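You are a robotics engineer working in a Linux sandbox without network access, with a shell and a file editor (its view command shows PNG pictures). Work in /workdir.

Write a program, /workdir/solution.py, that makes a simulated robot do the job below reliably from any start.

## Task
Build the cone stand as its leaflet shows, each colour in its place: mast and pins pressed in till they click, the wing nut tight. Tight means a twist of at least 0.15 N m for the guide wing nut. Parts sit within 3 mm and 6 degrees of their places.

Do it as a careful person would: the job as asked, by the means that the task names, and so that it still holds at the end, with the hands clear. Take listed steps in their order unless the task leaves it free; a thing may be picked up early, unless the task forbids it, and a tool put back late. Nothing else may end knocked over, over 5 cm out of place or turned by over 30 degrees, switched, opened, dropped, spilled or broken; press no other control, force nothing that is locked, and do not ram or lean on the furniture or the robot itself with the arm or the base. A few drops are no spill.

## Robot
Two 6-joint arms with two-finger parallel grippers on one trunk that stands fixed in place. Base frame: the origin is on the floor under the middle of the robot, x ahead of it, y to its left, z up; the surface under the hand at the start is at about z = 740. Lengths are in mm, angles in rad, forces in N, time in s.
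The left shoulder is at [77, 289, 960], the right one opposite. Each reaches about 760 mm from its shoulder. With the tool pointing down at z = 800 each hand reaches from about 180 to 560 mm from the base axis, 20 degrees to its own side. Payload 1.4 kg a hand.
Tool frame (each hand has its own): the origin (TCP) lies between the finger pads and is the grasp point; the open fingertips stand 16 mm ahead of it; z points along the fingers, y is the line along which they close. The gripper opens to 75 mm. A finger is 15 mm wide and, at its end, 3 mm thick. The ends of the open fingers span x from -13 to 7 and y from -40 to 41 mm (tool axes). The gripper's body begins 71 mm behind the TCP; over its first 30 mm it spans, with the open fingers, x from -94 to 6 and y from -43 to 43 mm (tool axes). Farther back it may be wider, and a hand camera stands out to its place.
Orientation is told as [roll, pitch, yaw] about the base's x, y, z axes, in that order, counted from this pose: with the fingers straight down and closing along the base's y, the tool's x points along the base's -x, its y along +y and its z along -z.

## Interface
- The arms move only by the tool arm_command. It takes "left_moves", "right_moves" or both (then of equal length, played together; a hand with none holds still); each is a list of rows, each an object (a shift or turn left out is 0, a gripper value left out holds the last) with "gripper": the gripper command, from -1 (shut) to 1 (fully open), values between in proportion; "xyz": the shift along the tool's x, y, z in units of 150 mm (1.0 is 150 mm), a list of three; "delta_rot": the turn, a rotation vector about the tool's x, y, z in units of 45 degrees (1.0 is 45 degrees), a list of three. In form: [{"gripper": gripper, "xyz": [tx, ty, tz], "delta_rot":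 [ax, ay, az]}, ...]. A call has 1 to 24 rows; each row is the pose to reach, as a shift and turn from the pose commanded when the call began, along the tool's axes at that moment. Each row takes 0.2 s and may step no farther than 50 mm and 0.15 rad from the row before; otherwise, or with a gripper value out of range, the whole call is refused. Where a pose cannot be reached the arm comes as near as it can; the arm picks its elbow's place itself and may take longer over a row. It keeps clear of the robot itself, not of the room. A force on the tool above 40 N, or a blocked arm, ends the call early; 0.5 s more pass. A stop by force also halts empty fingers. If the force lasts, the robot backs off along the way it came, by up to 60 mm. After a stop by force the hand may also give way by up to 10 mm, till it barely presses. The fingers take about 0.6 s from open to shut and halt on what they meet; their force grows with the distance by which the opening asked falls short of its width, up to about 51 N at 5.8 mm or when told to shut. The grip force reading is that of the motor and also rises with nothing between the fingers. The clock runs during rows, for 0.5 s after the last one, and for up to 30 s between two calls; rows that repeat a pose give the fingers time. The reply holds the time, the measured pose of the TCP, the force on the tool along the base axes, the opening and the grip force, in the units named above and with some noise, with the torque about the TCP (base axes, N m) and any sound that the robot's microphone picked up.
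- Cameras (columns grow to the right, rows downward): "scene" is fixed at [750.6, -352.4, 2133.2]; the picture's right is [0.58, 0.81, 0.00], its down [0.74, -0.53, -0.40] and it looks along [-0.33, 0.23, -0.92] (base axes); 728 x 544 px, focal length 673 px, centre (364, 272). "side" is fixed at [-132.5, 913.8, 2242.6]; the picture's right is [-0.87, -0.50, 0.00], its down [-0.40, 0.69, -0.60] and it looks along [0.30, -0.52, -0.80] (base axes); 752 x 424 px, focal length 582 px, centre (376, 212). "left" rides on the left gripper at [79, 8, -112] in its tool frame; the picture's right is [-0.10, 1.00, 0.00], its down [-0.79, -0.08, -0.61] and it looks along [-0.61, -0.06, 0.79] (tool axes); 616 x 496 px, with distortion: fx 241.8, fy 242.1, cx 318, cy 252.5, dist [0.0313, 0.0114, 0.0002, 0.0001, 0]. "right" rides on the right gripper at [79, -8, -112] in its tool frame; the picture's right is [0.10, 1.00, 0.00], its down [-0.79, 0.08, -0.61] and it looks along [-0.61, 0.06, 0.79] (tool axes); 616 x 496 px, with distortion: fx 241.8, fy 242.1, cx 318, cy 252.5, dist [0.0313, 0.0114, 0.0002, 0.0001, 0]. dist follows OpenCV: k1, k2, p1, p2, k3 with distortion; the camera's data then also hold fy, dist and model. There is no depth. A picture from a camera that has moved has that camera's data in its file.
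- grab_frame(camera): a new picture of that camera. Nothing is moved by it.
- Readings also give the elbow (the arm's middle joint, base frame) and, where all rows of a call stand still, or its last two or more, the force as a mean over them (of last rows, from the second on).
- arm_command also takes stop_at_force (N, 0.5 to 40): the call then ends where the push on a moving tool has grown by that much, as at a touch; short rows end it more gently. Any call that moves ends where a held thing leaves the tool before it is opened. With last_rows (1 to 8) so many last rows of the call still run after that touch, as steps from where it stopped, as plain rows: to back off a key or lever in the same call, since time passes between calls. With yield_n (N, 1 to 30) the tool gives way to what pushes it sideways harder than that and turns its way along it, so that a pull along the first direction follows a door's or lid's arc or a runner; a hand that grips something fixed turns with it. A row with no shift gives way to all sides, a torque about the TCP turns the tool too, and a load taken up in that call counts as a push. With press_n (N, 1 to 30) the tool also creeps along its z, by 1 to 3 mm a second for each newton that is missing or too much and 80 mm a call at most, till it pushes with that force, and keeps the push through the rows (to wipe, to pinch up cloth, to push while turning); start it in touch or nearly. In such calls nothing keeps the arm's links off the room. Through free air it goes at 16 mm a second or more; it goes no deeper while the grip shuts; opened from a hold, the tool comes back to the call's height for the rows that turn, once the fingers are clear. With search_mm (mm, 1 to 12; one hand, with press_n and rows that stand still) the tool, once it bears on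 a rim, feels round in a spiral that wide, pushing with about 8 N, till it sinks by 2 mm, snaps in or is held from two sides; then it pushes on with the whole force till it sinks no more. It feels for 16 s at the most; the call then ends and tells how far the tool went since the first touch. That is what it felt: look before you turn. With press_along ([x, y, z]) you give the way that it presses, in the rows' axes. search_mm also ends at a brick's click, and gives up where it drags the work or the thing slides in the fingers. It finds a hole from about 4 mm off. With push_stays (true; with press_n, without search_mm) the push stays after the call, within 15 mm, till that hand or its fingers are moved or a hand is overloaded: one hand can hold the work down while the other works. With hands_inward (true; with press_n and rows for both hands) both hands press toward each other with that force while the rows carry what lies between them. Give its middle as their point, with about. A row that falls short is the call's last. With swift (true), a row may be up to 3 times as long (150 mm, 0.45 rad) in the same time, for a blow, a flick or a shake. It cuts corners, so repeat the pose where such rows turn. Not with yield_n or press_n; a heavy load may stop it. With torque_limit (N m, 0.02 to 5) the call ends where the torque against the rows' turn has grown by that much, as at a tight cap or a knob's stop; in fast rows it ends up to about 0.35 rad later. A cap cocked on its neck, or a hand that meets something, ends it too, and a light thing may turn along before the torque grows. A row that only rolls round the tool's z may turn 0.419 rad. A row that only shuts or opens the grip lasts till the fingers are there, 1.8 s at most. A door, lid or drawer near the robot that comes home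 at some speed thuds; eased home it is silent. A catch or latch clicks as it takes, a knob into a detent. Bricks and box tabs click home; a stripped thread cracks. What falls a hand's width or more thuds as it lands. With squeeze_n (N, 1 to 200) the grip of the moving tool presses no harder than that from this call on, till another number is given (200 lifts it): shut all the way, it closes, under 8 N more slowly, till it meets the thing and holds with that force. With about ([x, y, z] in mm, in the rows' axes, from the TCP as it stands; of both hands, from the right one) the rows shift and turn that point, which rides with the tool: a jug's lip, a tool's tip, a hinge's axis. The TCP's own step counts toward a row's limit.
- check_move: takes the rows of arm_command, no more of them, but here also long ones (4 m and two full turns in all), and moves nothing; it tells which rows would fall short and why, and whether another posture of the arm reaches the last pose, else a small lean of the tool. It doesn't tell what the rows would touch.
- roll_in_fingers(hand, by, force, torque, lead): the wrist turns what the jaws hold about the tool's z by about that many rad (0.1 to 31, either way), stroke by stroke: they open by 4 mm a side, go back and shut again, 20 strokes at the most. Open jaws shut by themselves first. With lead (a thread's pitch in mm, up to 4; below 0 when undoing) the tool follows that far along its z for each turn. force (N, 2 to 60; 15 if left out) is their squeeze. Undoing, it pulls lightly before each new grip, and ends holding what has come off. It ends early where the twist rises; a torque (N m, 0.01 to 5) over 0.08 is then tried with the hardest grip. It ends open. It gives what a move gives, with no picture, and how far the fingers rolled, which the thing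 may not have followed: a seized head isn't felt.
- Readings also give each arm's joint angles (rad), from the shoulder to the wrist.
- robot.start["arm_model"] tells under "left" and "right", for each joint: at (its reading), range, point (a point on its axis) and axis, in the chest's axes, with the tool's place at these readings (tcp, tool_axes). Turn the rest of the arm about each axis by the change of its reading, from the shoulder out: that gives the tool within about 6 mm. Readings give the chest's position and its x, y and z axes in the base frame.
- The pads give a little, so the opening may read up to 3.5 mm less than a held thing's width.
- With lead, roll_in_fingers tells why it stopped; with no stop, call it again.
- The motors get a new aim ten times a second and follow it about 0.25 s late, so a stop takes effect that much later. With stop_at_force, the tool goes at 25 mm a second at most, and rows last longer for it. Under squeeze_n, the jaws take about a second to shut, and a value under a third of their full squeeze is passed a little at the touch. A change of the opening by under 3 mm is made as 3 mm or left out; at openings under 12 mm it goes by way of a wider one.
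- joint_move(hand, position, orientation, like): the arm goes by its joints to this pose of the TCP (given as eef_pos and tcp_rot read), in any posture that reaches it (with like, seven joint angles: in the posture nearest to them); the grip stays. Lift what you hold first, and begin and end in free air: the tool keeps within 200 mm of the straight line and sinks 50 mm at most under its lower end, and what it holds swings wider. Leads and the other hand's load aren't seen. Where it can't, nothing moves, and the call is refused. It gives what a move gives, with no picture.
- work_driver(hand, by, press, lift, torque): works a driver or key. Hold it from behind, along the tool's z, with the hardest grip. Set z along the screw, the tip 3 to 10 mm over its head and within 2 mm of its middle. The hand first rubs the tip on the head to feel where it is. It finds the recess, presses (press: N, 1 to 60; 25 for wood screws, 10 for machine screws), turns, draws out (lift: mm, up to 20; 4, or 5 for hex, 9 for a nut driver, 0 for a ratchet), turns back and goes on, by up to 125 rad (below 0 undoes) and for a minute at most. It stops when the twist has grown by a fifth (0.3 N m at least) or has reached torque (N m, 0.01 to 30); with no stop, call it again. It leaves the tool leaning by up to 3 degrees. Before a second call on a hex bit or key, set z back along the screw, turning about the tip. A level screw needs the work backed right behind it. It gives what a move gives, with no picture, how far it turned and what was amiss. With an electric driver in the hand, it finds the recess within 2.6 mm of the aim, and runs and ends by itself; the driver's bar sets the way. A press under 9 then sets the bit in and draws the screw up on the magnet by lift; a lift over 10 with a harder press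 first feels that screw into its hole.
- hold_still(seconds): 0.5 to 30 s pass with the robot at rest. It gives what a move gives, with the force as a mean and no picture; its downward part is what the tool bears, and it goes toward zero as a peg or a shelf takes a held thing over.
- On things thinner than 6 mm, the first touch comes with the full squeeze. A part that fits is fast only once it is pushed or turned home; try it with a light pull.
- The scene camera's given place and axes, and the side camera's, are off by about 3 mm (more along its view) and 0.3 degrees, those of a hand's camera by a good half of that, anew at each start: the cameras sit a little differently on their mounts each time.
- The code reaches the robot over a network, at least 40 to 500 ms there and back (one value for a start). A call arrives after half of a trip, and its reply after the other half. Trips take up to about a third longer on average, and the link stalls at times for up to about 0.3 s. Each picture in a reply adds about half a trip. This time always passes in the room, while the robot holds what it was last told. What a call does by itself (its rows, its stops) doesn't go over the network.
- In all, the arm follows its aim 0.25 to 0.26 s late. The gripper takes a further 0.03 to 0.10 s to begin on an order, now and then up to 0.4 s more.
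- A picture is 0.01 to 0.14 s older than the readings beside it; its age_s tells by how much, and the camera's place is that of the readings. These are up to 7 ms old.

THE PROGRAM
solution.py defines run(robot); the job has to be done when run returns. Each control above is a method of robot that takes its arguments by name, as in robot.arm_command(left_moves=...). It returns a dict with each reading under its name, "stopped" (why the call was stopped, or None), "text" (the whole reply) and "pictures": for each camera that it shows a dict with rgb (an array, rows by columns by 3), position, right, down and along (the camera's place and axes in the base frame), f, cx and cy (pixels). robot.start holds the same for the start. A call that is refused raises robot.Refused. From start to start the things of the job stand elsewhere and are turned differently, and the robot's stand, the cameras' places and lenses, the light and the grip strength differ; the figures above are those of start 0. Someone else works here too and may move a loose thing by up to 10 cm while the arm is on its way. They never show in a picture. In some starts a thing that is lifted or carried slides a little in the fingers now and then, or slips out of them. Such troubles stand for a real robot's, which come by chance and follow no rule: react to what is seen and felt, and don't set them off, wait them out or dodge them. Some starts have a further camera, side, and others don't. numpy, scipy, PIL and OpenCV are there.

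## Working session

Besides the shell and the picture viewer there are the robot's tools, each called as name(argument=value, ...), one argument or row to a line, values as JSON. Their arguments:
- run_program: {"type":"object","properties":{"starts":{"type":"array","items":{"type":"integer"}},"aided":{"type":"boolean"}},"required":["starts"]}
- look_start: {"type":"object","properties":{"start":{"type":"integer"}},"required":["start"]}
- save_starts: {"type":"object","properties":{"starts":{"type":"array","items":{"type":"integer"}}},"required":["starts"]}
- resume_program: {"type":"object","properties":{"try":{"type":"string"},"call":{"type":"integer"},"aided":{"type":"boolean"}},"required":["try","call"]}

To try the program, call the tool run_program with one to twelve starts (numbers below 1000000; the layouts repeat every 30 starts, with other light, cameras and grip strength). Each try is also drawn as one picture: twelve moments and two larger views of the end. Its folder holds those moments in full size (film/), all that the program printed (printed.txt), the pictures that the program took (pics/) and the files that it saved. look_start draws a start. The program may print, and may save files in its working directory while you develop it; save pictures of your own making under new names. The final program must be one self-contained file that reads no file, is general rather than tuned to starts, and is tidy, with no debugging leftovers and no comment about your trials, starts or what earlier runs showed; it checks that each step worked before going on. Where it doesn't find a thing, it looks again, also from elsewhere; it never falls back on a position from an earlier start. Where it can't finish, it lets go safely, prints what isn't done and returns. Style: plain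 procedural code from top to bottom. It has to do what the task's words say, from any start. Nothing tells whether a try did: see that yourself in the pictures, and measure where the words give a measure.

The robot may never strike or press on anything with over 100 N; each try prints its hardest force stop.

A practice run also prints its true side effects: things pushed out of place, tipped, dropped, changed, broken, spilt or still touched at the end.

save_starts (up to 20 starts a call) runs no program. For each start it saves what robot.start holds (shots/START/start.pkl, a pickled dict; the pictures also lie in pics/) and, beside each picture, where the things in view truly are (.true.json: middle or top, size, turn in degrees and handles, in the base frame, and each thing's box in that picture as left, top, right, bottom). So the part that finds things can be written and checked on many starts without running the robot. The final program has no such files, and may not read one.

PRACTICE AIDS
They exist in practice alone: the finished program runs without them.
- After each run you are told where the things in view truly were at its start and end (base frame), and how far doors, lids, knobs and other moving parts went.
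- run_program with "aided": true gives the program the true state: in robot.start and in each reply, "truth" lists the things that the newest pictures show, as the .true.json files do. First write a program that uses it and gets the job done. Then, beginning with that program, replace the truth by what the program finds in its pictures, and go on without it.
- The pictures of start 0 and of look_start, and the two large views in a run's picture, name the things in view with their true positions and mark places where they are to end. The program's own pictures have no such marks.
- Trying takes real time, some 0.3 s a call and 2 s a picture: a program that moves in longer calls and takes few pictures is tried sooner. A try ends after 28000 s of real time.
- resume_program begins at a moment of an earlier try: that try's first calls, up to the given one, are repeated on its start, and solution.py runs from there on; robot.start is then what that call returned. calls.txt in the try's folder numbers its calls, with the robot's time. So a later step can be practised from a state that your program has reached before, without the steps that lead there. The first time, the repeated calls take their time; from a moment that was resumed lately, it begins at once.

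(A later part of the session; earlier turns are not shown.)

```bash
cd /workdir; wc src/*.py; ls dev runs
```

```text
  161   911  5989 src/a_geometry.py
  237  1885 13650 src/b_shapes.py
  729  4445 36020 src/c_vision.py
  265  1580 12852 src/d_motion.py
  139   720  6170 src/e_survey.py
  146  1188  8698 src/f_grasp.py
  188   864  7770 src/g_job.py
 1865 11593 91149 total
dev:
all30.sh
ba.py
c1.py
c10.pkl
c10.py
c11.py
c12.py
c13.py
c14.py
c15.py
c2.py
c3.pkl
c3.py
c4.py
c5.py
c6.py
c7.py
c8.py
c9.py
cam.py
cam0.pkl
cam15.pkl
cam3.pkl
draw.py
e1.py
e2.py
e3.py
k0.py
k1.py
kin.py
lib0.py
lib1.py
lib2.py
m1.png
m2.png
m3.png
mk.py
mock.py
models0.py
mont.py
nutset.py
o0.txt
o15.txt
o3.txt
off.py
p1.py
plot.py
rp.py
s1.py
s10.py
s2.py
s3.py
s4.py
s5.py
s6.py
s7.py
s8.py
s9.py
sub.py
t.py
t1.py
t2.py
tab.py
tab2.py
truth.py
v13.pkl
v21.pkl
vis.py
w.py
x0.py
x1.py
x10.py
x11.py
x2.py
x3.py
x4.py
x5.py
x6.py
x7.py
x8.py
x9.py

runs:
002_start1
004_start0
005_start0
005_start15
005_start3
006_start21
007_start13
007_start21
008_start0
008_start13
008_start3
009_start0
009_start13
010_start11
010_start12
010_start19
010_start21
010_start24
010_start29
010_start4
011_start24
012_start11
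012_start12
012_start19
012_start29
013_start0
014_start0
015_start0
016_start0
017_start0
018_start0
019_start0
020_start0
021_start0
022_start0
023_start0
024_start0
025_start0
026_start0
027_start0
028_start0
029_start1
029_start10
029_start14
029_start2
029_start22
029_start25
029_start3
029_start5
029_start6
029_start7
029_start8
029_start9
030_start0
```

```bash
cd /workdir; cat src/a_geometry.py src/b_shapes.py
```

```text
"""Builds the cone stand: mast, collar, pins, dishes, pads, holders, cones, guide, washer and wing nut.

Every part has a small model of its edges. Pictures are fitted to these models in one filter, which also learns
how far each arm truly lies from its readings. Lengths are in mm, angles in rad, poses are 4 x 4 matrices.
"""
import cv2
import numpy as np
from scipy.sparse.csgraph import dijkstra
from scipy.spatial import cKDTree
from scipy.spatial.transform import Rotation

X, Y, Z = 0, 1, 2
DEG = np.pi / 180
TABLE = 740.0
SIDE = {'left': 1.0, 'right': -1.0}
SHOULDER = {'left': (60.0, 300.0, 960.0), 'right': (60.0, -300.0, 960.0)}
OTHER = {'left': 'right', 'right': 'left'}
JOINT_LOW = np.array([-2.583, -1.535, 0.035, -1.535, 0.035, -2.059])
JOINT_HIGH = np.array([3.019, 2.059, 3.054, 1.535, 3.106, 2.059])


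class Record:
    """A bundle of named values."""

    def __init__(self, **fields):
        self.__dict__.update(fields)


class Trouble(Exception):
    """A step did not work out."""


world = Record()


# ---------------------------------------------------------------- poses and arm kinematics

def unit(v):
    return v / np.maximum(np.linalg.norm(v, axis=-1, keepdims=True), 1e-9)


def shift(x=0.0, y=0.0, z=0.0):
    x, y, z = np.broadcast_arrays(x, y, z)
    T = np.zeros(x.shape + (4, 4)) + np.eye(4)
    T[..., X, 3], T[..., Y, 3], T[..., Z, 3] = x, y, z
    return T


def turn(axis, angle):
    i, j = (axis + 1) % 3, (axis + 2) % 3
    T = np.zeros(np.shape(angle) + (4, 4)) + np.eye(4)
    T[..., i, i] = T[..., j, j] = np.cos(angle)
    T[..., j, i] = np.sin(angle)
    T[..., i, j] = -np.sin(angle)
    return T


def inverse(T):
    out = np.zeros(T.shape)
    out[..., :3, :3] = np.swapaxes(T[..., :3, :3], -1, -2)
    out[..., :3, 3] = -(out[..., :3, :3] @ T[..., :3, 3:])[..., 0]
    out[..., 3, 3] = 1
    return out


def apply(T, points):
    """Points (n x 3) moved by one pose or by each of many."""
    return points @ np.swapaxes(T[..., :3, :3], -1, -2) + T[..., None, :3, 3]


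def step_pose(step):
    """The pose for a shift and a rotation vector."""
    T = shift(step[..., 0], step[..., 1], step[..., 2])
    T[..., :3, :3] = Rotation.from_rotvec(step[..., 3:]).as_matrix()
    return T


def pose_step(T):
    return np.concatenate([T[..., :3, 3], Rotation.from_matrix(T[..., :3, :3]).as_rotvec()], -1)


def blend(A, B, shares):
    """Poses on the straight way from A to B."""
    return A @ step_pose(np.multiply.outer(shares, pose_step(inverse(A) @ B)))


def carry_over(T):
    """Turns a small step of a frame into the step of a frame that sits at T in it."""
    R = T[:3, :3].T
    return np.block([[R, R @ np.cross(T[:3, 3], np.eye(3))], [np.zeros((3, 3)), R]])


def tool_pose(place, yaw=0.0, pitch=0.0):
    """Fingers down, pitched forward and then turned about the vertical."""
    return shift(*place) @ turn(Z, yaw) @ turn(Y, np.pi - pitch)


def links(hand, q, shoulder=np.eye(4)):
    """The frames of the six links and of the tool."""
    s = SIDE[hand]
    frames = [shoulder @ turn(Z, -s * q[..., 0])]
    for offset, axis, angle in (((20, 0, 0), Y, q[..., 1]), ((0, 0, 264), Y, q[..., 2]), ((-60, 0, 245), Y, q[..., 3]),
                                ((0, 0, 74), X, -s * q[..., 4]), ((0, 0, 0), Y, q[..., 5]),
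                                ((44, -s * 166.3, 0), X, s * np.pi / 2)):
        T = turn(axis, angle)
        T[..., :3, 3] = offset
        frames.append(frames[-1] @ T)
    return frames


def solve_joints(hand, T):
    """Joint angles for tool poses given in the shoulder's frame, NaN where the arm is too short."""
    s = SIDE[hand]
    wrist = T[..., :3, 3] - 166.3 * T[..., :3, Z] - 44 * T[..., :3, X]
    yaw = np.arctan2(wrist[..., Y], wrist[..., X])
    R = turn(Z, -yaw) @ T
    bend = np.arccos(np.clip(-s * R[..., Y, Z], -1, 1))
    pitch = np.arctan2(R[..., X, Z], R[..., Z, Z])
    R = turn(X, s * bend) @ turn(Y, -pitch) @ R
    out = np.hypot(wrist[..., X], wrist[..., Y]) - 20 - 74 * np.sin(pitch)
    up = wrist[..., Z] - 74 * np.cos(pitch)
    forearm = np.hypot(60, 245)
    cosine = (out ** 2 + up ** 2 - 264 ** 2 - forearm ** 2) / (2 * 264 * forearm)
    fold = np.arccos(np.where(abs(cosine) <= 1, cosine, np.nan))
    shoulder = np.arctan2(out, up) - np.arctan2(forearm * np.sin(fold), 264 + forearm * cosine)
    elbow = fold + np.arctan2(60, 245)
    tilt = (pitch - shoulder - elbow + np.pi) % (2 * np.pi) - np.pi
    return np.stack([-s * yaw, shoulder, elbow, tilt, bend, np.arctan2(-R[..., Z, X], R[..., X, X])], -1)


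def joint_room(q):
    """How far the joints stay from their limits and the arm from being stretched out."""
    room = np.minimum(np.minimum(q - JOINT_LOW, JOINT_HIGH - q).min(-1), 0.4 * (q[..., 2] - 0.35))
    return np.nan_to_num(room, nan=-1.0)


def joint_axes(hand, frames):
    axes = ((0, 0, -SIDE[hand]), (0, 1, 0), (0, 1, 0), (0, 1, 0), (-SIDE[hand], 0, 0), (0, 1, 0))
    return np.stack([T[..., :3, :3] @ axis for T, axis in zip(frames, axes)], -2)


def jacobian(hand, q):
    """The tool's shift and turn, in the shoulder's axes, per radian of each joint."""
    frames = links(hand, q)
    axes = joint_axes(hand, frames)
    levers = frames[6][:3, 3] - np.array([T[:3, 3] for T in frames[:6]])
    return np.vstack([np.cross(axes, levers).T, axes.T])


def weight_torques(hand, q):
    """The torque of the arm's own weight on each joint, in N m."""
    frames = links(hand, q)
    axes = joint_axes(hand, frames)
    torques = np.zeros(q.shape)
    for link, mass, centre in ((1, 1.4, (0, 0, 132)), (2, 1.0, (-55, 0, 120)), (3, 0.45, (0, 0, 60)), (4, 0.4, (0, 0, 0)),
                               (6, 0.65, (-42, 0, -85))):
        place = frames[link][..., :3, :3] @ centre + frames[link][..., :3, 3]
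        for j in range(1, min(link + 1, 6)):
            lever = place - frames[j][..., :3, 3]
            torques[..., j] += 9.8e-3 * mass * (axes[..., j, Y] * lever[..., X] - axes[..., j, X] * lever[..., Y])
    return torques


# ---------------------------------------------------------------- shapes
# An edge sample is (point, step along the edge, normal of one face, normal of the other face).
# A solid is convex: rows of (outward normal, offset), with its corner points beside it.

def line(a, b, normal, other_normal):
    count = int(np.clip(np.linalg.norm(b - a) / 1.5, 3, 50))
    points = a + np.outer((np.arange(count) + 0.5) / count, b - a)
    return np.hstack([points, np.tile(np.r_[(b - a) / count, normal, other_normal], (count, 1))])


def round_about(count):
    angles = np.arange(count) * 2 * np.pi / count
    return np.c_[np.cos(angles), np.sin(angles), 0 * angles]


def circle(radius, z, facing, outward, slope=0.0):
    out = round_about(int(np.clip(4 * radius, 16, 72)))
    along = np.cross((0, 0, 1), out) * 2 * np.pi * radius / len(out)
    return np.hstack([radius * out + (0, 0, z), along, 0 * out + (0, 0, facing), unit(outward * out + (0, 0, slope))])


def piece(edges=(), solids=(), cones=(), paint=()):
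    """Paint is a list of (colour, points on the surface with their normals)."""
    return Record(edges=list(edges), solids=list(solids), cones=list(cones), paint=list(paint))


def prism(outline, y0, y1, colour, hidden=()):
    """An anticlockwise convex outline in (x, z), drawn out along y. Sides listed as hidden have no edges."""
    corners = np.insert(np.array(outline, float), 1, 0, axis=1)
    following = np.roll(corners, -1, 0)
    normals = unit(np.cross((0, 1, 0), following - corners))
    near, far, across = np.array([0, y0, 0.0]), np.array([0, y1, 0.0]), np.array([0, 1.0, 0])
    edges, spots = [], []
    for i, (a, b) in enumerate(zip(corners, following)):
        if i in hidden:
            continue
        edges += [line(a + near, b + near, normals[i], -across), line(a + far, b + far, normals[i], across)]
        if (i - 1) % len(corners) not in hidden:
            edges.append(line(a + near, a + far, normals[i], normals[i - 1]))
        for u in shares(np.linalg.norm(b - a)):
            spots += [np.r_[a + u * (b - a) + near + v * (far - near), normals[i]] for v in shares(y1 - y0)]
        for u in shares(np.linalg.norm(b - a)):
            inner = 0.6 * (a + u * (b - a)) + 0.4 * corners.mean(0)
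            spots += [np.r_[inner + near, -across], np.r_[inner + far, across]]
    planes = np.vstack([np.c_[normals, np.sum(normals * corners, 1)], [0, 1, 0, y1], [0, -1, 0, -y0]])
    return piece(edges, [(planes, np.vstack([corners + near, corners + far]))], paint=[(colour, np.array(spots))])


def shares(length):
    count = int(np.clip(np.sqrt(length / 3), 1, 8))
    return (np.arange(count) + 0.5) / count


def box(x, y, z, colour, hidden=()):
    """Its sides count 0 to 3: bottom, +x, top, -x."""
    return prism([(x[0], z[0]), (x[1], z[0]), (x[1], z[1]), (x[0], z[1])], y[0], y[1], colour, hidden)


def cone(z0, r0, z1, r1, colour, bore=0.0, rims=(-1, 1)):
    slope = (r0 - r1) / (z1 - z0)
    out = round_about(12)
    normals = unit(out + (0, 0, slope))
    planes = np.vstack([np.c_[normals, np.sum(normals * (0.98 * r0 * out + (0, 0, z0)), 1)], [0, 0, 1, z1], [0, 0, -1, -z0]])
    ends = [(z, r, facing) for z, r, facing in ((z0, r0, -1), (z1, r1, 1)) if facing in rims]
    spots = [np.c_[(r0 + u * (r1 - r0)) * out + (0, 0, z0 + u * (z1 - z0)), normals] for u in shares(z1 - z0)]
    spots += [np.c_[(bore + u * (r - bore)) * out + (0, 0, z), 0 * out + (0, 0, facing)]
              for z, r, facing in ends if r - bore > 2 for u in shares(r - bore)]
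    return piece([circle(r, z, facing, 1, slope) for z, r, facing in ends],
                 [(planes, np.vstack([r0 * out + (0, 0, z0), r1 * out + (0, 0, z1)]))], [(z0, r0, z1, r1)],
                 [(colour, np.vstack(spots))])


def round_hole(radius, z, facing=1):
    return piece([circle(radius, z, facing, 0, facing)])


def square_hole(half, z, facing=1):
    corners = np.array([(half, half, z), (-half, half, z), (-half, -half, z), (half, -half, z)])
    return piece([line(corners[i - 1], corners[i], (0, 0, facing), (0, 0, facing)) for i in range(4)])


def moved(T, part):
    R = T[:3, :3].T
    edges = [np.hstack([apply(T, e[:, :3]), e[:, 3:6] @ R, e[:, 6:9] @ R, e[:, 9:] @ R]) for e in part.edges]
    solids = [(np.c_[p[:, :3] @ R, p[:, 3] + p[:, :3] @ R @ T[:3, 3]], apply(T, c)) for p, c in part.solids]
    return piece(edges, solids, paint=[(colour, np.c_[apply(T, s[:, :3]), s[:, 3:] @ R]) for colour, s in part.paint])


def bulk(part):
    """The part only as something that is in the way."""
    return piece(solids=part.solids)


def model(*parts, rests=(np.eye(4),), repeats=1, deck=None):
    """Rests are the ways it can lie; it looks the same so many times in a turn (0: always); things may lie on its deck."""
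    solids = [solid for part in parts for solid in part.solids]
    corners = np.vstack([c for _, c in solids])
    paint = {}
    for colour, spots in (entry for part in parts for entry in part.paint):
        buried = np.any([(spots[:, :3] @ p[:, :3].T - p[:, 3] + spots[:, 3:] @ p[:, :3].T * 0.3).max(1) < 0 for p, _ in solids], 0)
        paint[colour] = np.vstack([paint.get(colour, np.zeros((0, 6))), spots[~buried]])
    edges = np.vstack([np.zeros((0, 12))] + [e for part in parts for e in part.edges])
    cones = np.array([c for part in parts for c in part.cones]).reshape(-1, 4)
    skin = [corners, edges[::3, :3]]
    skin += [(r0 + u * (r1 - r0)) * round_about(8) + (0, 0, z0 + u * (z1 - z0))
             for z0, r0, z1, r1 in cones for u in np.arange(8, z1 - z0, 8) / (z1 - z0)]
    skin = np.vstack(skin)
    skin = skin[np.sort(np.unique(np.round(skin / 5), axis=0, return_index=True)[1])]
    middle = (corners.min(0) + corners.max(0)) / 2
    return Record(edges=edges, cones=cones, paint=paint, solids=solids, skin=skin, middle=middle,
                  planes=np.vstack([p for p, _ in solids]), firsts=np.cumsum([0] + [len(p) for p, _ in solids[:-1]]),
                  radius=np.linalg.norm(corners - middle, axis=1).max(), rests=rests, repeats=repeats, deck=deck)


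PIN_PLACES = (95.0, 0.0, -95.0)
CONE_COLOURS = ('gold', 'blue', 'white')
SOCKET = (75.0, 0.0, 45.0)
MAST_LENGTH = 215.0
TENON_TOP = MAST_LENGTH + 11.7
STUD_TOP = TENON_TOP + 9.5
PIN_TOP = 86.0
UPRIGHT, UPSIDE_DOWN, LYING = np.eye(4), turn(X, np.pi), turn(X, np.pi / 2)
WING = [(5.5, 1.8), (17.4, 8.2), (17.3, 17.0), (14.0, 18.4), (10.0, 16.5), (5.5, 4.0)]
FINGER_BACK = [(6, 3.3, 15.5), (6, 7.3, -11), (6, 21.0, -45)]
FINGER_EDGE = [(-3, 0.3, 15.5), (-22, 1.0, -4), (-45, 2.0, -28)]


def spool(colour):
    return model(cone(10, 31.3, 107, 21.6, colour, bore=16), cone(107, 15, 115, 14.7, 'cream', bore=13, rims=(1,)),
                 round_hole(12.3, 115), bulk(cone(0, 27, 10, 27, 'cream')), rests=(UPRIGHT, turn(X, 95.7 * DEG)), repeats=0)


def bands(colour, heights):
    """Spots of paint round the mast, which tell where it ends."""
    return piece(paint=[(colour, np.vstack([np.c_[5 * round_about(4) + (0, 0, z), round_about(4)] for z in heights]))])


def halo(half_x, half_y, z):
    """Spots round a metal part that are not of it, so that the edge of something larger is not taken for it."""
    ring = round_about(16) * (half_x, half_y, 0) + (0, 0, z)
    return piece(paint=[('not steel', np.vstack([np.c_[ring, 0 * ring + (0, 0, facing)] for facing in (1, -1)]))])


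def finger():
    edges = [line(np.array(a, float), np.array(b, float), (1, 0, 0), (0, 0, -1))
             for track in (FINGER_BACK, FINGER_EDGE, [FINGER_BACK[0], FINGER_EDGE[0]]) for a, b in zip(track, track[1:])]
    return model(piece(edges), bulk(box((0, 1), (2, 3), (0, 1), 'black')))


def table():
    """Counted from its near left corner."""
    corner, up = np.zeros(3), (0, 0, 1)
    spots = [(u, -9, 0, *up) for u in np.arange(20, 800, 40)] + [(9, -u, 0, *up) for u in np.arange(20, 800, 40)]
    return model(piece([line(corner, np.array(end), up, up) for end in ((830.0, 0, 0), (0, -830.0, 0))], paint=[('table', np.array(spots))]),
                 bulk(box((0, 830), (-1300, 0), (-30, 0), 'table')))


MODELS = {
    'table': table(),
    'leaflet': model(prism([(0, 0), (3, -2), (161, 256), (158, 258)], -205, 205, 'paper'),
                     bulk(prism([(0, 0), (190, 0), (150, 240)], -205, 205, 'paper'))),
    'board': model(box((-150, 150), (-105, 105), (0, 8), 'wood'), box((120, 150), (-100, 100), (8, 22), 'wood', hidden=(0,)),
                   *[bulk(moved(shift(-30, y), cone(8, 8, 23, 8, 'wood'))) for y in (-72, 0, 72)],
                   bulk(moved(shift(-110), cone(8, 4, 22, 3, 'wood'))), deck=(150, 105, 8)),
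    'rack': model(*[box((-57, 57), (y - 5, y + 5), (0, 12), 'wood') for y in (-75, 0, 75)],
                  *[box((37, 49), y, (0, 12), 'wood') for y in ((-70, -5), (5, 70))], deck=(57, 80, 12)),
    'base': model(box((-40, 40), (-145, 145), (0, 20), 'base'), box((40, 100), (-40, 40), (0, 10), 'base', hidden=(3,)),
                  box((63, 87), (-12, 12), (10, 45), 'base'), moved(shift(75), square_hole(5.2, 45)),
                  *[moved(shift(0, y), round_hole(3.1, 20)) for y in PIN_PLACES], deck=(40, 145, 20)),
    'mast': model(box((-4.95, 4.95), (-4.95, 4.95), (0, MAST_LENGTH), 'cream'),
                  box((-3.4, 3.4), (-3.4, 3.4), (MAST_LENGTH, TENON_TOP), 'steel', hidden=(0,)),
                  cone(TENON_TOP, 2.4, STUD_TOP, 2.4, 'steel', rims=(1,)),
                  bands('cream', (2, 5, MAST_LENGTH - 5, MAST_LENGTH - 2)),
                  bands('not cream', (-5, -2, MAST_LENGTH + 2, MAST_LENGTH + 5)), rests=(LYING,), repeats=4),
    'collar': model(box((-13, 13), (-13, 13), (0, 14), 'black'), square_hole(5.5, 14), square_hole(5.5, 0, -1),
                    rests=(UPRIGHT, LYING), repeats=4),
    'pin': model(cone(0, 9, 8, 9, 'steel', bore=3), cone(8, 2.9, PIN_TOP - 1, 2.9, 'steel', rims=(1,)),
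                 bulk(cone(-12, 2.9, 0, 2.9, 'steel')), rests=(turn(X, 94 * DEG),), repeats=0),
    'dish': model(round_hole(43, 9), cone(4, 8.7, 16, 8.7, 'cream', bore=3.2, rims=(1,)), round_hole(3.2, 16),
                  piece(paint=cone(0, 36, 4, 36, 'cream', bore=9).paint), bulk(cone(0, 36, 4, 39, 'cream')),
                  *[bulk(moved(turn(Z, a), box((37, 42), (-17, 17), (4, 9), 'cream'))) for a in np.arange(8) * np.pi / 4],
                  rests=(UPRIGHT, turn(X, 170 * DEG)), repeats=0),
    'pad': model(cone(0, 27.7, 6, 27.7, 'red', bore=9.85), round_hole(9.85, 6), round_hole(9.85, 0, -1), repeats=0),
    'holder': model(cone(0, 22.2, 50, 16, 'green', bore=3.4), round_hole(3.4, 50), round_hole(3.4, 0, -1),
                    rests=(UPRIGHT, turn(X, 97 * DEG), UPSIDE_DOWN), repeats=0),
    'gold': spool('gold'), 'blue': spool('blue'), 'white': spool('white'),
    'guide': model(box((-82, -68), (-108, 108), (0, 8), 'cream'), box((-68, -10), (-6, 6), (0, 8), 'cream', hidden=(1, 3)),
                   box((-10, 10), (-10, 10), (0, 12), 'cream'), square_hole(3.65, 12), square_hole(3.65, 0, -1),
                   *[moved(shift(-75, y), round_hole(4.7, 8)) for y in PIN_PLACES]),
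    'washer': model(cone(0, 9, 2, 9, 'brass', bore=3, rims=(1,)), round_hole(3, 2), repeats=0),
    'nut': model(cone(0, 7.1, 8.2, 7.1, 'chrome', bore=3.1), round_hole(3.1, 0, -1), round_hole(3.1, 8.2),
                 *[moved(turn(Z, a), prism(WING, -2.25, 2.25, 'chrome', hidden=(5,))) for a in (0, np.pi)],
                 halo(23, 15, 0), moved(shift(z=10) @ LYING, halo(24, 17, 0)), repeats=2,
                 rests=(LYING, UPRIGHT, turn(X, 115 * DEG), UPSIDE_DOWN, *LYING @ turn(Z, np.array([-16, -8, 8, 16]) * DEG))),
    'finger': finger(),
    'trunk': model(bulk(box((-80, 160), (-427, 427), (795, 856), 'black')), bulk(box((-90, -5), (-42, 42), (850, 1900), 'black'))),
    'neighbours': model(bulk(box((20, 900), (12, 400), (0, 295), 'paper'))),
}


# ---------------------------------------------------------------- the arms as balls (x, y, z, radius)

def row_of_balls(a, b, radius, count):
    return np.c_[np.linspace(a, b, count), np.full(count, radius)]


def finger_balls():
    rows = []
    for z, radius in ((14.3, 1.7), (10, 2), (5, 2.4), (-1, 2.8), (-8, 3.3), (-16, 4.3), (-26, 6), (-38, 8), (-52, 10)):
        far = np.interp(z, (-48, -40, -28, 16), (-90, -60, -45, -3)) + radius
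        y = np.interp(z, (-48, -11, 16), (22.5, 7.4, 3.4)) - radius
        rows.append(row_of_balls((6 - radius, y, z), (far, y, z), radius, int(np.ceil((6 - far) / (2.4 * radius)))))
    return np.vstack(rows)


FINGER_BALLS = finger_balls()
HAND_BALLS = np.vstack([row_of_balls((-82, y, -75), (-6, y, -75), 14, 5) for y in (-30, -10, 10, 30)]
                       + [row_of_balls((-44, 0, -105), (-44, 0, -185), 34, 4), [(-84, 0, -98, 22)],
                          row_of_balls((-5, -4, -122), (62, -7, -122), 8, 7), row_of_balls((82, -18, -122), (82, 2, -122), 17, 3)])
COLUMN = np.outer((-90, -45, 0), (0, 0, 1.0))
LINK_BALLS = {1: row_of_balls((0, 0, 60), (0, 0, 264), 44, 5),
              2: np.vstack([[(-30, 0, 10, 52)], row_of_balls((-60, 0, 50), (-60, 0, 200), 44, 4), [(-60, 0, 245, 52)]]),
              3: np.array([(-35, 0, 35, 42), (-55, 0, 74, 38), (-82, 0, 74, 38)], float)}


def hand_balls(hand, opening):
    """The fingers, then the rest of the hand, in the tool's frame."""
    one = FINGER_BALLS + (0, opening / 2, 0, 0)
    return np.vstack([one, one * (1, -1, 1, 1), HAND_BALLS * (1, -SIDE[hand], 1, 1)])


def arm_balls(frames):
    """Centres and radii of the balls that stand for the links."""
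    return (np.concatenate([apply(frames[link], balls[:, :3]) for link, balls in LINK_BALLS.items()], -2),
            np.concatenate([balls[:, 3] for balls in LINK_BALLS.values()]))
```

```bash
cd /workdir; sed -n 1,380p src/c_vision.py
```

```text
# ---------------------------------------------------------------- the filter: arms, cameras and things

ARM_GUESS = np.array([[0, 0, 0, 0, 0, 0], [0, 0.1, 0.05, 0.4, 0.7, 0], [0.15, 0.06, 0.04, 0.03, 0.08, 0.04], [0] * 6]) * DEG
ARM_DOUBT = np.array([[0.8, 1, 1, 2, 2, 2], [0.001, 0.1, 0.15, 0.3, 0.5, 0.3], [0.06] * 6, [0.05, 0.05, 0.06, 0.08, 0.08, 0.08]]) * DEG
PLAY = ARM_GUESS[2]


def doubt(along, about):
    """Six standard deviations from mm and degrees."""
    return np.r_[np.broadcast_to(along, 3), np.broadcast_to(about, 3) * DEG]


def reserve(sigmas):
    count = len(world.cov)
    world.cov = np.pad(world.cov, (0, len(sigmas)))
    world.cov[count:, count:] = np.diag(np.square(sigmas))
    return slice(count, count + len(sigmas))


def add_frame(local, sigmas, parent=None, **fields):
    frame = Record(local=local, parent=parent, slot=reserve(sigmas), **fields)
    world.frames.append(frame)
    return frame


def add_thing(kind, local=None, sigmas=np.zeros(6), parent=None):
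    """Something with a shape. It has no pose till it is found."""
    thing = add_frame(local, sigmas, parent, kind=kind, model=MODELS[kind], built=False)
    world.things.append(thing)
    return thing


def known(*kinds):
    return [thing for thing in world.things if thing.local is not None and (thing.kind in kinds or not kinds)]


def put(thing, local, sigmas, parent=None):
    """Forgets what was known of the thing's pose and starts anew."""
    thing.local, thing.parent = local, parent
    world.cov[thing.slot], world.cov[:, thing.slot] = 0, 0
    loosen(thing, sigmas)


def loosen(thing, sigmas, about=np.eye(4)):
    """Adds doubt to the thing's pose, in the axes of a frame that sits at about in it."""
    spread = carry_over(inverse(about)) * sigmas
    world.cov[thing.slot, thing.slot] += spread @ spread.T


def error_terms(arm, q):
    """What each row of an arm's errors is multiplied by: offset, sag, play, the rest."""
    return np.stack([1 + 0 * q, weight_torques(arm.hand, q), -arm.slack + 0 * q, 1 + 0 * q], -2)


def true_joints(arm, q):
    return q + np.sum(error_terms(arm, q) * arm.errors, -2)


def readings_for(arm, joints):
    """What the joints read when they truly stand at these angles."""
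    q = 2 * joints - true_joints(arm, joints)
    return q + joints - true_joints(arm, q)


def true_links(arm, joints):
    return links(arm.hand, joints, arm.shoulder.local)


def joints_at(arm, T):
    """The true joint angles that put the tool at T."""
    return solve_joints(arm.hand, inverse(arm.shoulder.local) @ T @ inverse(arm.tool.local))


def pose(frame):
    if frame is None:
        return np.eye(4)
    if frame in world.arms.values():
        return true_links(frame, true_joints(frame, frame.q))[6]
    return pose(frame.parent) @ frame.local


def sway(frame):
    """How the frame moves, in its own axes, with each unknown of the filter."""
    if frame is None:
        return np.zeros((6, len(world.cov)))
    if frame in world.arms.values():
        local = inverse(frame.shoulder.local) @ pose(frame)
        out = carry_over(local) @ sway(frame.shoulder)
        J = np.kron(np.eye(2), local[:3, :3].T) @ jacobian(frame.hand, true_joints(frame, frame.q))
        out[:, frame.slot] = np.hstack([J * term for term in error_terms(frame, frame.q)])
        return out
    out = carry_over(frame.local) @ sway(frame.parent)
    out[:, frame.slot] += np.eye(6)
    return out


def correct(change):
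    for arm in world.arms.values():
        arm.errors = arm.errors + change[arm.slot].reshape(4, 6)
    for frame in world.frames:
        if frame.local is not None:
            frame.local = frame.local @ step_pose(change[frame.slot])


def tie(thing, rows):
    """Makes the error of the thing's pose the one that these rows give."""
    world.cov[thing.slot] = rows @ world.cov
    world.cov[:, thing.slot] = world.cov @ rows.T


def attach(thing, parent, alike=np.eye(4)):
    """From now on the thing moves with that parent. Its own axes may be turned by a turn that leaves it alike."""
    local = inverse(pose(parent)) @ pose(thing) @ alike
    tie(thing, carry_over(alike) @ sway(thing) - carry_over(local) @ sway(parent))
    thing.local, thing.parent = local, parent


def assume(thing, other, local, sigmas, about=np.eye(4)):
    """Takes in that the thing sits at local in the other frame, as far as these doubts go in the axes at about."""
    now = inverse(pose(other)) @ pose(thing)
    rows = carry_over(about) @ (sway(thing) - carry_over(now) @ sway(other))
    gain = world.cov @ rows.T @ np.linalg.inv(rows @ world.cov @ rows.T + np.diag(np.square(sigmas)))
    correct(gain @ pose_step(inverse(now @ about) @ local @ about))
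    world.cov -= gain @ rows @ world.cov
    world.cov = (world.cov + world.cov.T) / 2


def put_seen(thing, T, sigmas, camera):
    """Like put, for a thing that this camera saw lying on the table: it shares the camera's error."""
    ray = T[:3, 3] - pose(camera)[:3, 3]
    level = np.diag([1.0, 1, 1, 0, 0, 1])
    level[:3, Z] -= ray / ray[Z]
    to_base = np.kron(np.eye(2), T[:3, :3])
    thing.local, thing.parent = T, None
    tie(thing, to_base.T @ level @ to_base @ carry_over(inverse(pose(camera)) @ T) @ sway(camera))
    loosen(thing, sigmas)


def note_joints(arm, q):
    """Takes in a reading of the joints. What is known of the arm's lesser errors fades as it moves."""
    moved_by = q - arm.q
    arm.slack = np.clip(arm.slack + moved_by / PLAY, -1, 1)
    kept = np.exp(-np.linalg.norm(moved_by) / 0.6 - np.minimum(abs(moved_by) / (0.5 * DEG), 1) * 0.1)
    rest = slice(arm.slot.stop - 6, arm.slot.stop)
    arm.errors[3] *= kept
    world.cov[rest] *= kept[:, None]
    world.cov[:, rest] *= kept
    world.cov[rest, rest] += np.diag((1 - kept ** 2) * ARM_DOUBT[3] ** 2)
    arm.q, arm.lead = q, arm.lead - moved_by


def note(reply):
    """Takes in the readings of a reply."""
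    for hand, arm in world.arms.items():
        T = shift(*np.subtract(reply[hand + '_eef_pos'], SHOULDER[hand]))
        T[:3, :3] = Rotation.from_euler('xyz', reply[hand + '_tcp_rot']).as_matrix() @ turn(Y, np.pi)[:3, :3]
        q = solve_joints(hand, T)
        note_joints(arm, np.delete(reply[hand + '_joint angles'], 2) if np.isnan(q).any() else q)
        arm.opening = float(reply[hand + '_width'])
        arm.force = np.array(reply[hand + '_ft_force'], float)
        arm.moment = np.array(reply[hand + '_moment'], float)
        for side, tip in zip((1, -1), arm.fingers):
            tip.local = shift(y=side * arm.opening / 2) @ np.diag([1.0, side, 1, 1])
    return reply


def given_pose(data):
    u, _, v = np.linalg.svd(np.array([data['right'], data['down'], data['along']]).T)
    T = shift(*data['position'])
    T[:3, :3] = u @ v
    return T


def set_up(robot):
    world.__dict__.update(robot=robot, cov=np.zeros((0, 0)), frames=[], things=[], arms={}, cameras={},
                          random=np.random.default_rng(0))
    for hand in SIDE:
        arm = Record(hand=hand, q=np.delete(robot.start[hand + '_joint angles'], 2), slack=np.zeros(6),
                     lead=np.zeros(6), errors=ARM_GUESS.copy(), slot=reserve(ARM_DOUBT.ravel()), load=None)
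        arm.shoulder = add_frame(shift(*SHOULDER[hand]), doubt(6.0, 0.7))
        arm.tool = add_frame(np.eye(4), doubt(2.5, 0.8), arm)
        arm.fingers = [Record(model=MODELS['finger'], kind='finger') for _ in range(2)]
        world.arms[hand] = arm
    note(robot.start)
    for name, data in robot.start['pictures'].items():
        if name in SIDE:
            arm = world.arms[name]
            mount = inverse(true_links(arm, arm.q)[6]) @ given_pose(data)
            world.cameras[name] = add_frame(mount, doubt(1.2, 0.15), arm.tool, gain=None, mount=mount)
        else:
            world.cameras[name] = add_frame(given_pose(data), doubt(3.0, 0.25), gain=None)
    add_thing('trunk', np.eye(4))


# ---------------------------------------------------------------- pictures

TABLE_RGB = np.array([92.0, 108.0, 133.0])
COLOURS = {  # mean and spread of log(red / green), log(blue / green) and log brightness
    'table': ((-0.15, 0.2, 4.68), (0.03, 0.04, 0.35)),
    'base': ((-0.065, -0.02, 4.8), (0.03, 0.04, 0.45)),
    'wood': ((0.16, -0.28, 4.7), (0.045, 0.08, 0.4)),
    'cream': ((-0.01, -0.08, 5.2), (0.03, 0.045, 0.35)),
    'paper': ((-0.02, 0.02, 5.1), (0.03, 0.04, 0.4)),
    'red': ((1.0, 0.09, 4.33), (0.25, 0.12, 0.5)),
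    'green': ((-0.6, -0.32, 4.5), (0.17, 0.1, 0.5)),
    'gold': ((0.25, -0.72, 4.45), (0.08, 0.2, 0.5)),
    'blue': ((-0.27, 0.53, 4.15), (0.1, 0.11, 0.5)),
    'white': ((-0.04, 0.03, 4.9), (0.03, 0.035, 0.45)),
    'black': ((-0.04, 0.08, 3.8), (0.06, 0.09, 0.3)),
    'brass': ((0.22, -0.7, 4.3), (0.08, 0.18, 0.7)),
}


def project(picture, points):
    """Pixels of points given in the camera's frame."""
    lens = picture.lens
    flat = points[..., :2] / np.maximum(points[..., 2:], 1)
    square = np.minimum(np.sum(flat * flat, -1, keepdims=True), 4)
    return flat * (1 + lens.k[0] * square + lens.k[1] * square ** 2) * lens.f + lens.centre


def read_at(image, pixels):
    columns = np.clip(pixels[..., 0] + 0.5, 0, image.shape[1] - 1).astype(int)
    return image[np.clip(pixels[..., 1] + 0.5, 0, image.shape[0] - 1).astype(int), columns]


def in_sight(picture, points, pixels):
    """Inside the picture and not behind the robot."""
    return (points[..., Z] > 25) & (points[..., Z] < read_at(picture.depth, pixels))


def hidden_by(thing, eyes, points, shrink):
    """Which lines of sight pass through the thing."""
    T = inverse(pose(thing))
    eyes, rays = apply(T, eyes + 0 * points), (points - eyes) @ T[:3, :3].T
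    shape = thing.model
    nearest = np.clip(np.sum(rays * (shape.middle - eyes), 1) / np.sum(rays * rays, 1), 0, 1)
    close = np.linalg.norm(eyes + rays * nearest[:, None] - shape.middle, axis=1) < shape.radius
    toward = rays[close] @ shape.planes[:, :3].T
    meets = (shape.planes[:, 3] - shrink - eyes[close] @ shape.planes[:, :3].T) / np.where(abs(toward) < 1e-9, 1e-9, toward)
    enters = np.maximum.reduceat(np.where(toward < 0, meets, 0), shape.firsts, 1)
    leaves = np.minimum.reduceat(np.where(toward > -1e-9, meets, 1), shape.firsts, 1)
    close[close] = (np.maximum(enters, 0) < np.minimum(leaves, 1)).any(1)
    return close


def robot_balls(arm):
    frames = true_links(arm, true_joints(arm, arm.q))
    balls = hand_balls(arm.hand, arm.opening)
    centres, radii = arm_balls(frames)
    return np.vstack([apply(pose(arm.tool), balls[:, :3]), centres]), np.r_[balls[:, 3], radii]


def robot_depth(picture):
    """For each pixel, the depth from which on the robot hides things. The border counts as hidden."""
    depth = np.full(picture.rgb.shape[:2], np.inf, np.float32)
    centres, radii = (np.concatenate(part) for part in zip(*map(robot_balls, world.arms.values())))
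    centres = apply(inverse(picture.pose), centres)
    for i in np.argsort(-centres[:, Z]):
        x, y, z = centres[i]
        if z > radii[i] + 12 and np.hypot(x, y) < 1.7 * z + radii[i]:
            size = (radii[i] + 1.0) * picture.lens.f[0] * np.linalg.norm(centres[i]) / z ** 2 + 1
            cv2.circle(depth, [int(v) for v in project(picture, centres[i]).round()], int(size + 0.5), z - radii[i], -1)
    depth[:4], depth[-4:], depth[:, :4], depth[:, -4:] = 0, 0, 0, 0
    return depth


def tints(rgb):
    logs = np.log(rgb + 8)
    return np.stack([logs[..., 0] - logs[..., 1], logs[..., 2] - logs[..., 1], logs.mean(-1)], -1)


def balance(picture):
    """Gains that give the table top, the commonest colour on the table's plane, its usual look."""
    camera = picture.camera
    tables = known('table')
    x, y = np.meshgrid(np.linspace(-1, 1, 36), np.linspace(-1, 1, 36))
    grid = np.c_[x.ravel(), y.ravel(), 0 * x.ravel()]
    spots = apply(pose(tables[0]), grid * (400, 410, 0) + (415, -425, 0)) if tables else grid * (320, 380, 0) + (540, -30, TABLE)
    seen = apply(inverse(picture.pose), spots)
    pixels = project(picture, seen)
    free = in_sight(picture, seen, pixels)
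    for thing in known():
        free[free] = ~hidden_by(thing, picture.pose[:3, 3], spots[free] + (0, 0, 1), -6 * (thing.kind != 'table'))
    if free.sum() < 30:
        return camera.gain if camera.gain is not None else np.ones(3)
    colours = read_at(cv2.blur(picture.rgb, (3, 3)), pixels[free])
    scaled = tints(colours) / (0.035, 0.045, 0.35)
    alike = np.linalg.norm(scaled[:, None] - scaled, axis=2) < 1
    camera.gain = TABLE_RGB / np.maximum(np.median(colours[alike[alike.sum(1).argmax()]], 0), 5)
    return camera.gain


def develop(name, data):
    lens = Record(f=np.array([data['f'], data.get('fy', data['f'])]), centre=np.array([data['cx'], data['cy']]),
                  k=data.get('dist', (0, 0)))
    camera = world.cameras[name]
    if name in SIDE:
        q = solve_joints(name, inverse(shift(*SHOULDER[name])) @ given_pose(data) @ inverse(camera.mount))
        if abs(q - world.arms[name].q).max() > 0.8 * DEG:
            note_joints(world.arms[name], q)
    picture = Record(name=name, camera=camera, lens=lens, pose=pose(camera), rgb=data['rgb'].astype(np.float32), maps={})
    picture.depth = robot_depth(picture)
    picture.rgb *= balance(picture).astype(np.float32)
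    picture.tints = tints(cv2.GaussianBlur(picture.rgb, (0, 0), 0.6))
    return picture


def photograph(*names):
    return [develop(name, world.robot.grab_frame(camera=name)['pictures'][name]) for name in names]


def oddness(picture):
    """Bare metal has no colour of its own: it is what stands out from the floor round it."""
    half = int(np.clip(30 * picture.lens.f[0] / (picture.pose[Z, 3] - TABLE), 5, 45))
    floor = tints(cv2.medianBlur(np.clip(picture.rgb, 0, 255).astype(np.uint8), 2 * half + 1).astype(np.float32))
    change = (picture.tints - floor) / np.float32((0.07, 0.09, 0.25))
    contrast = np.sum(np.square(change), -1)
    shaded = np.maximum(likeness(picture, 'wood'), 0.8 * likeness(picture, 'table')) * np.clip(2 - change[..., 2], 0.4, 1)
    coloured = np.max([likeness(picture, 'red'), likeness(picture, 'green'), 0.8 * shaded], 0)
    return contrast ** 2 / (1 + contrast ** 2) * (1 - coloured)


def likeness(picture, colour, blur=0):
    """For each pixel, from 0 to 1, how well it has that colour."""
    if (colour, blur) not in picture.maps:
        if blur:
            alike = cv2.GaussianBlur(likeness(picture, colour), (0, 0), blur)
        elif colour.startswith('not '):
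            alike = 1 - likeness(picture, colour[4:])
        elif colour == 'chrome':
            alike = likeness(picture, 'steel')
        elif colour == 'steel':
            alike = oddness(picture)
        else:
            mean, spread = np.array(COLOURS[colour], np.float32)
            alike = 1 / (1 + (np.sum(np.square((picture.tints - mean) / spread), -1) / 6) ** 3)
        picture.maps[colour, blur] = alike
    return picture.maps[colour, blur]


def grain(picture, blur=0):
    """Edges as vectors of twice their angle, of length 1 on a clear edge."""
    if blur not in picture.maps:
        if blur:
            picture.maps[blur] = cv2.GaussianBlur(grain(picture), (0, 0), blur) * np.float32(np.hypot(1, 0.9 * blur))
        else:
            gx, gy = (cv2.Scharr(picture.rgb, -1, dx, 1 - dx) / 32 for dx in (1, 0))
            peak = cv2.dilate(np.sum(gx * gx + gy * gy, -1), np.ones((3, 3))) + 60
            picture.maps[blur] = np.dstack([np.sum(gx * gx - gy * gy, -1), np.sum(2 * gx * gy, -1)]) / peak[..., None]
    return picture.maps[blur]


def outline(shape, eye, stride=1):
    """Edge samples (point, step) for one or many places of the eye, and which of them face it."""
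    edges = shape.edges[::stride]
    sight = unit(eye[..., None, :] - edges[:, :3])
    samples = [np.broadcast_to(edges[:, :6] * (1, 1, 1, stride, stride, stride), eye.shape[:-1] + (len(edges), 6))]
    facing = [np.maximum(np.sum(sight * edges[:, 6:9], -1), np.sum(sight * edges[:, 9:], -1)) > 0.12]
    for z0, r0, z1, r1 in shape.cones:
        count = int(np.clip((z1 - z0) / 1.5 / stride, 2, 40))
        u = (np.arange(count) + 0.5) / count
        cosine = (r0 + (r1 - r0) * (eye[..., Z] - z0) / (z1 - z0)) / np.maximum(np.hypot(eye[..., X], eye[..., Y]), 1e-6)
        for side in (1, -1):
            angle = np.arctan2(eye[..., Y], eye[..., X]) + side * np.arccos(np.clip(cosine, -1, 1))
            out = np.stack([np.cos(angle), np.sin(angle), 0 * angle], -1)[..., None, :]
            foot, rise = r0 * out + (0, 0, z0), (r1 - r0) * out + (0, 0, z1 - z0)
            samples.append(np.concatenate([foot + u[:, None] * rise, rise / count + 0 * u[:, None]], -1))
            facing.append(np.repeat((abs(cosine) < 0.98)[..., None], count, -1))
    return np.concatenate(samples, -2), np.concatenate(facing, -1)


def in_lots(function, poses):
    """Keeps the arrays small."""
    return np.concatenate([function(lot) for lot in np.array_split(poses, 1 + len(poses) // 300)])


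def colour_match(picture, shape, poses, blur=0, most=60):
```

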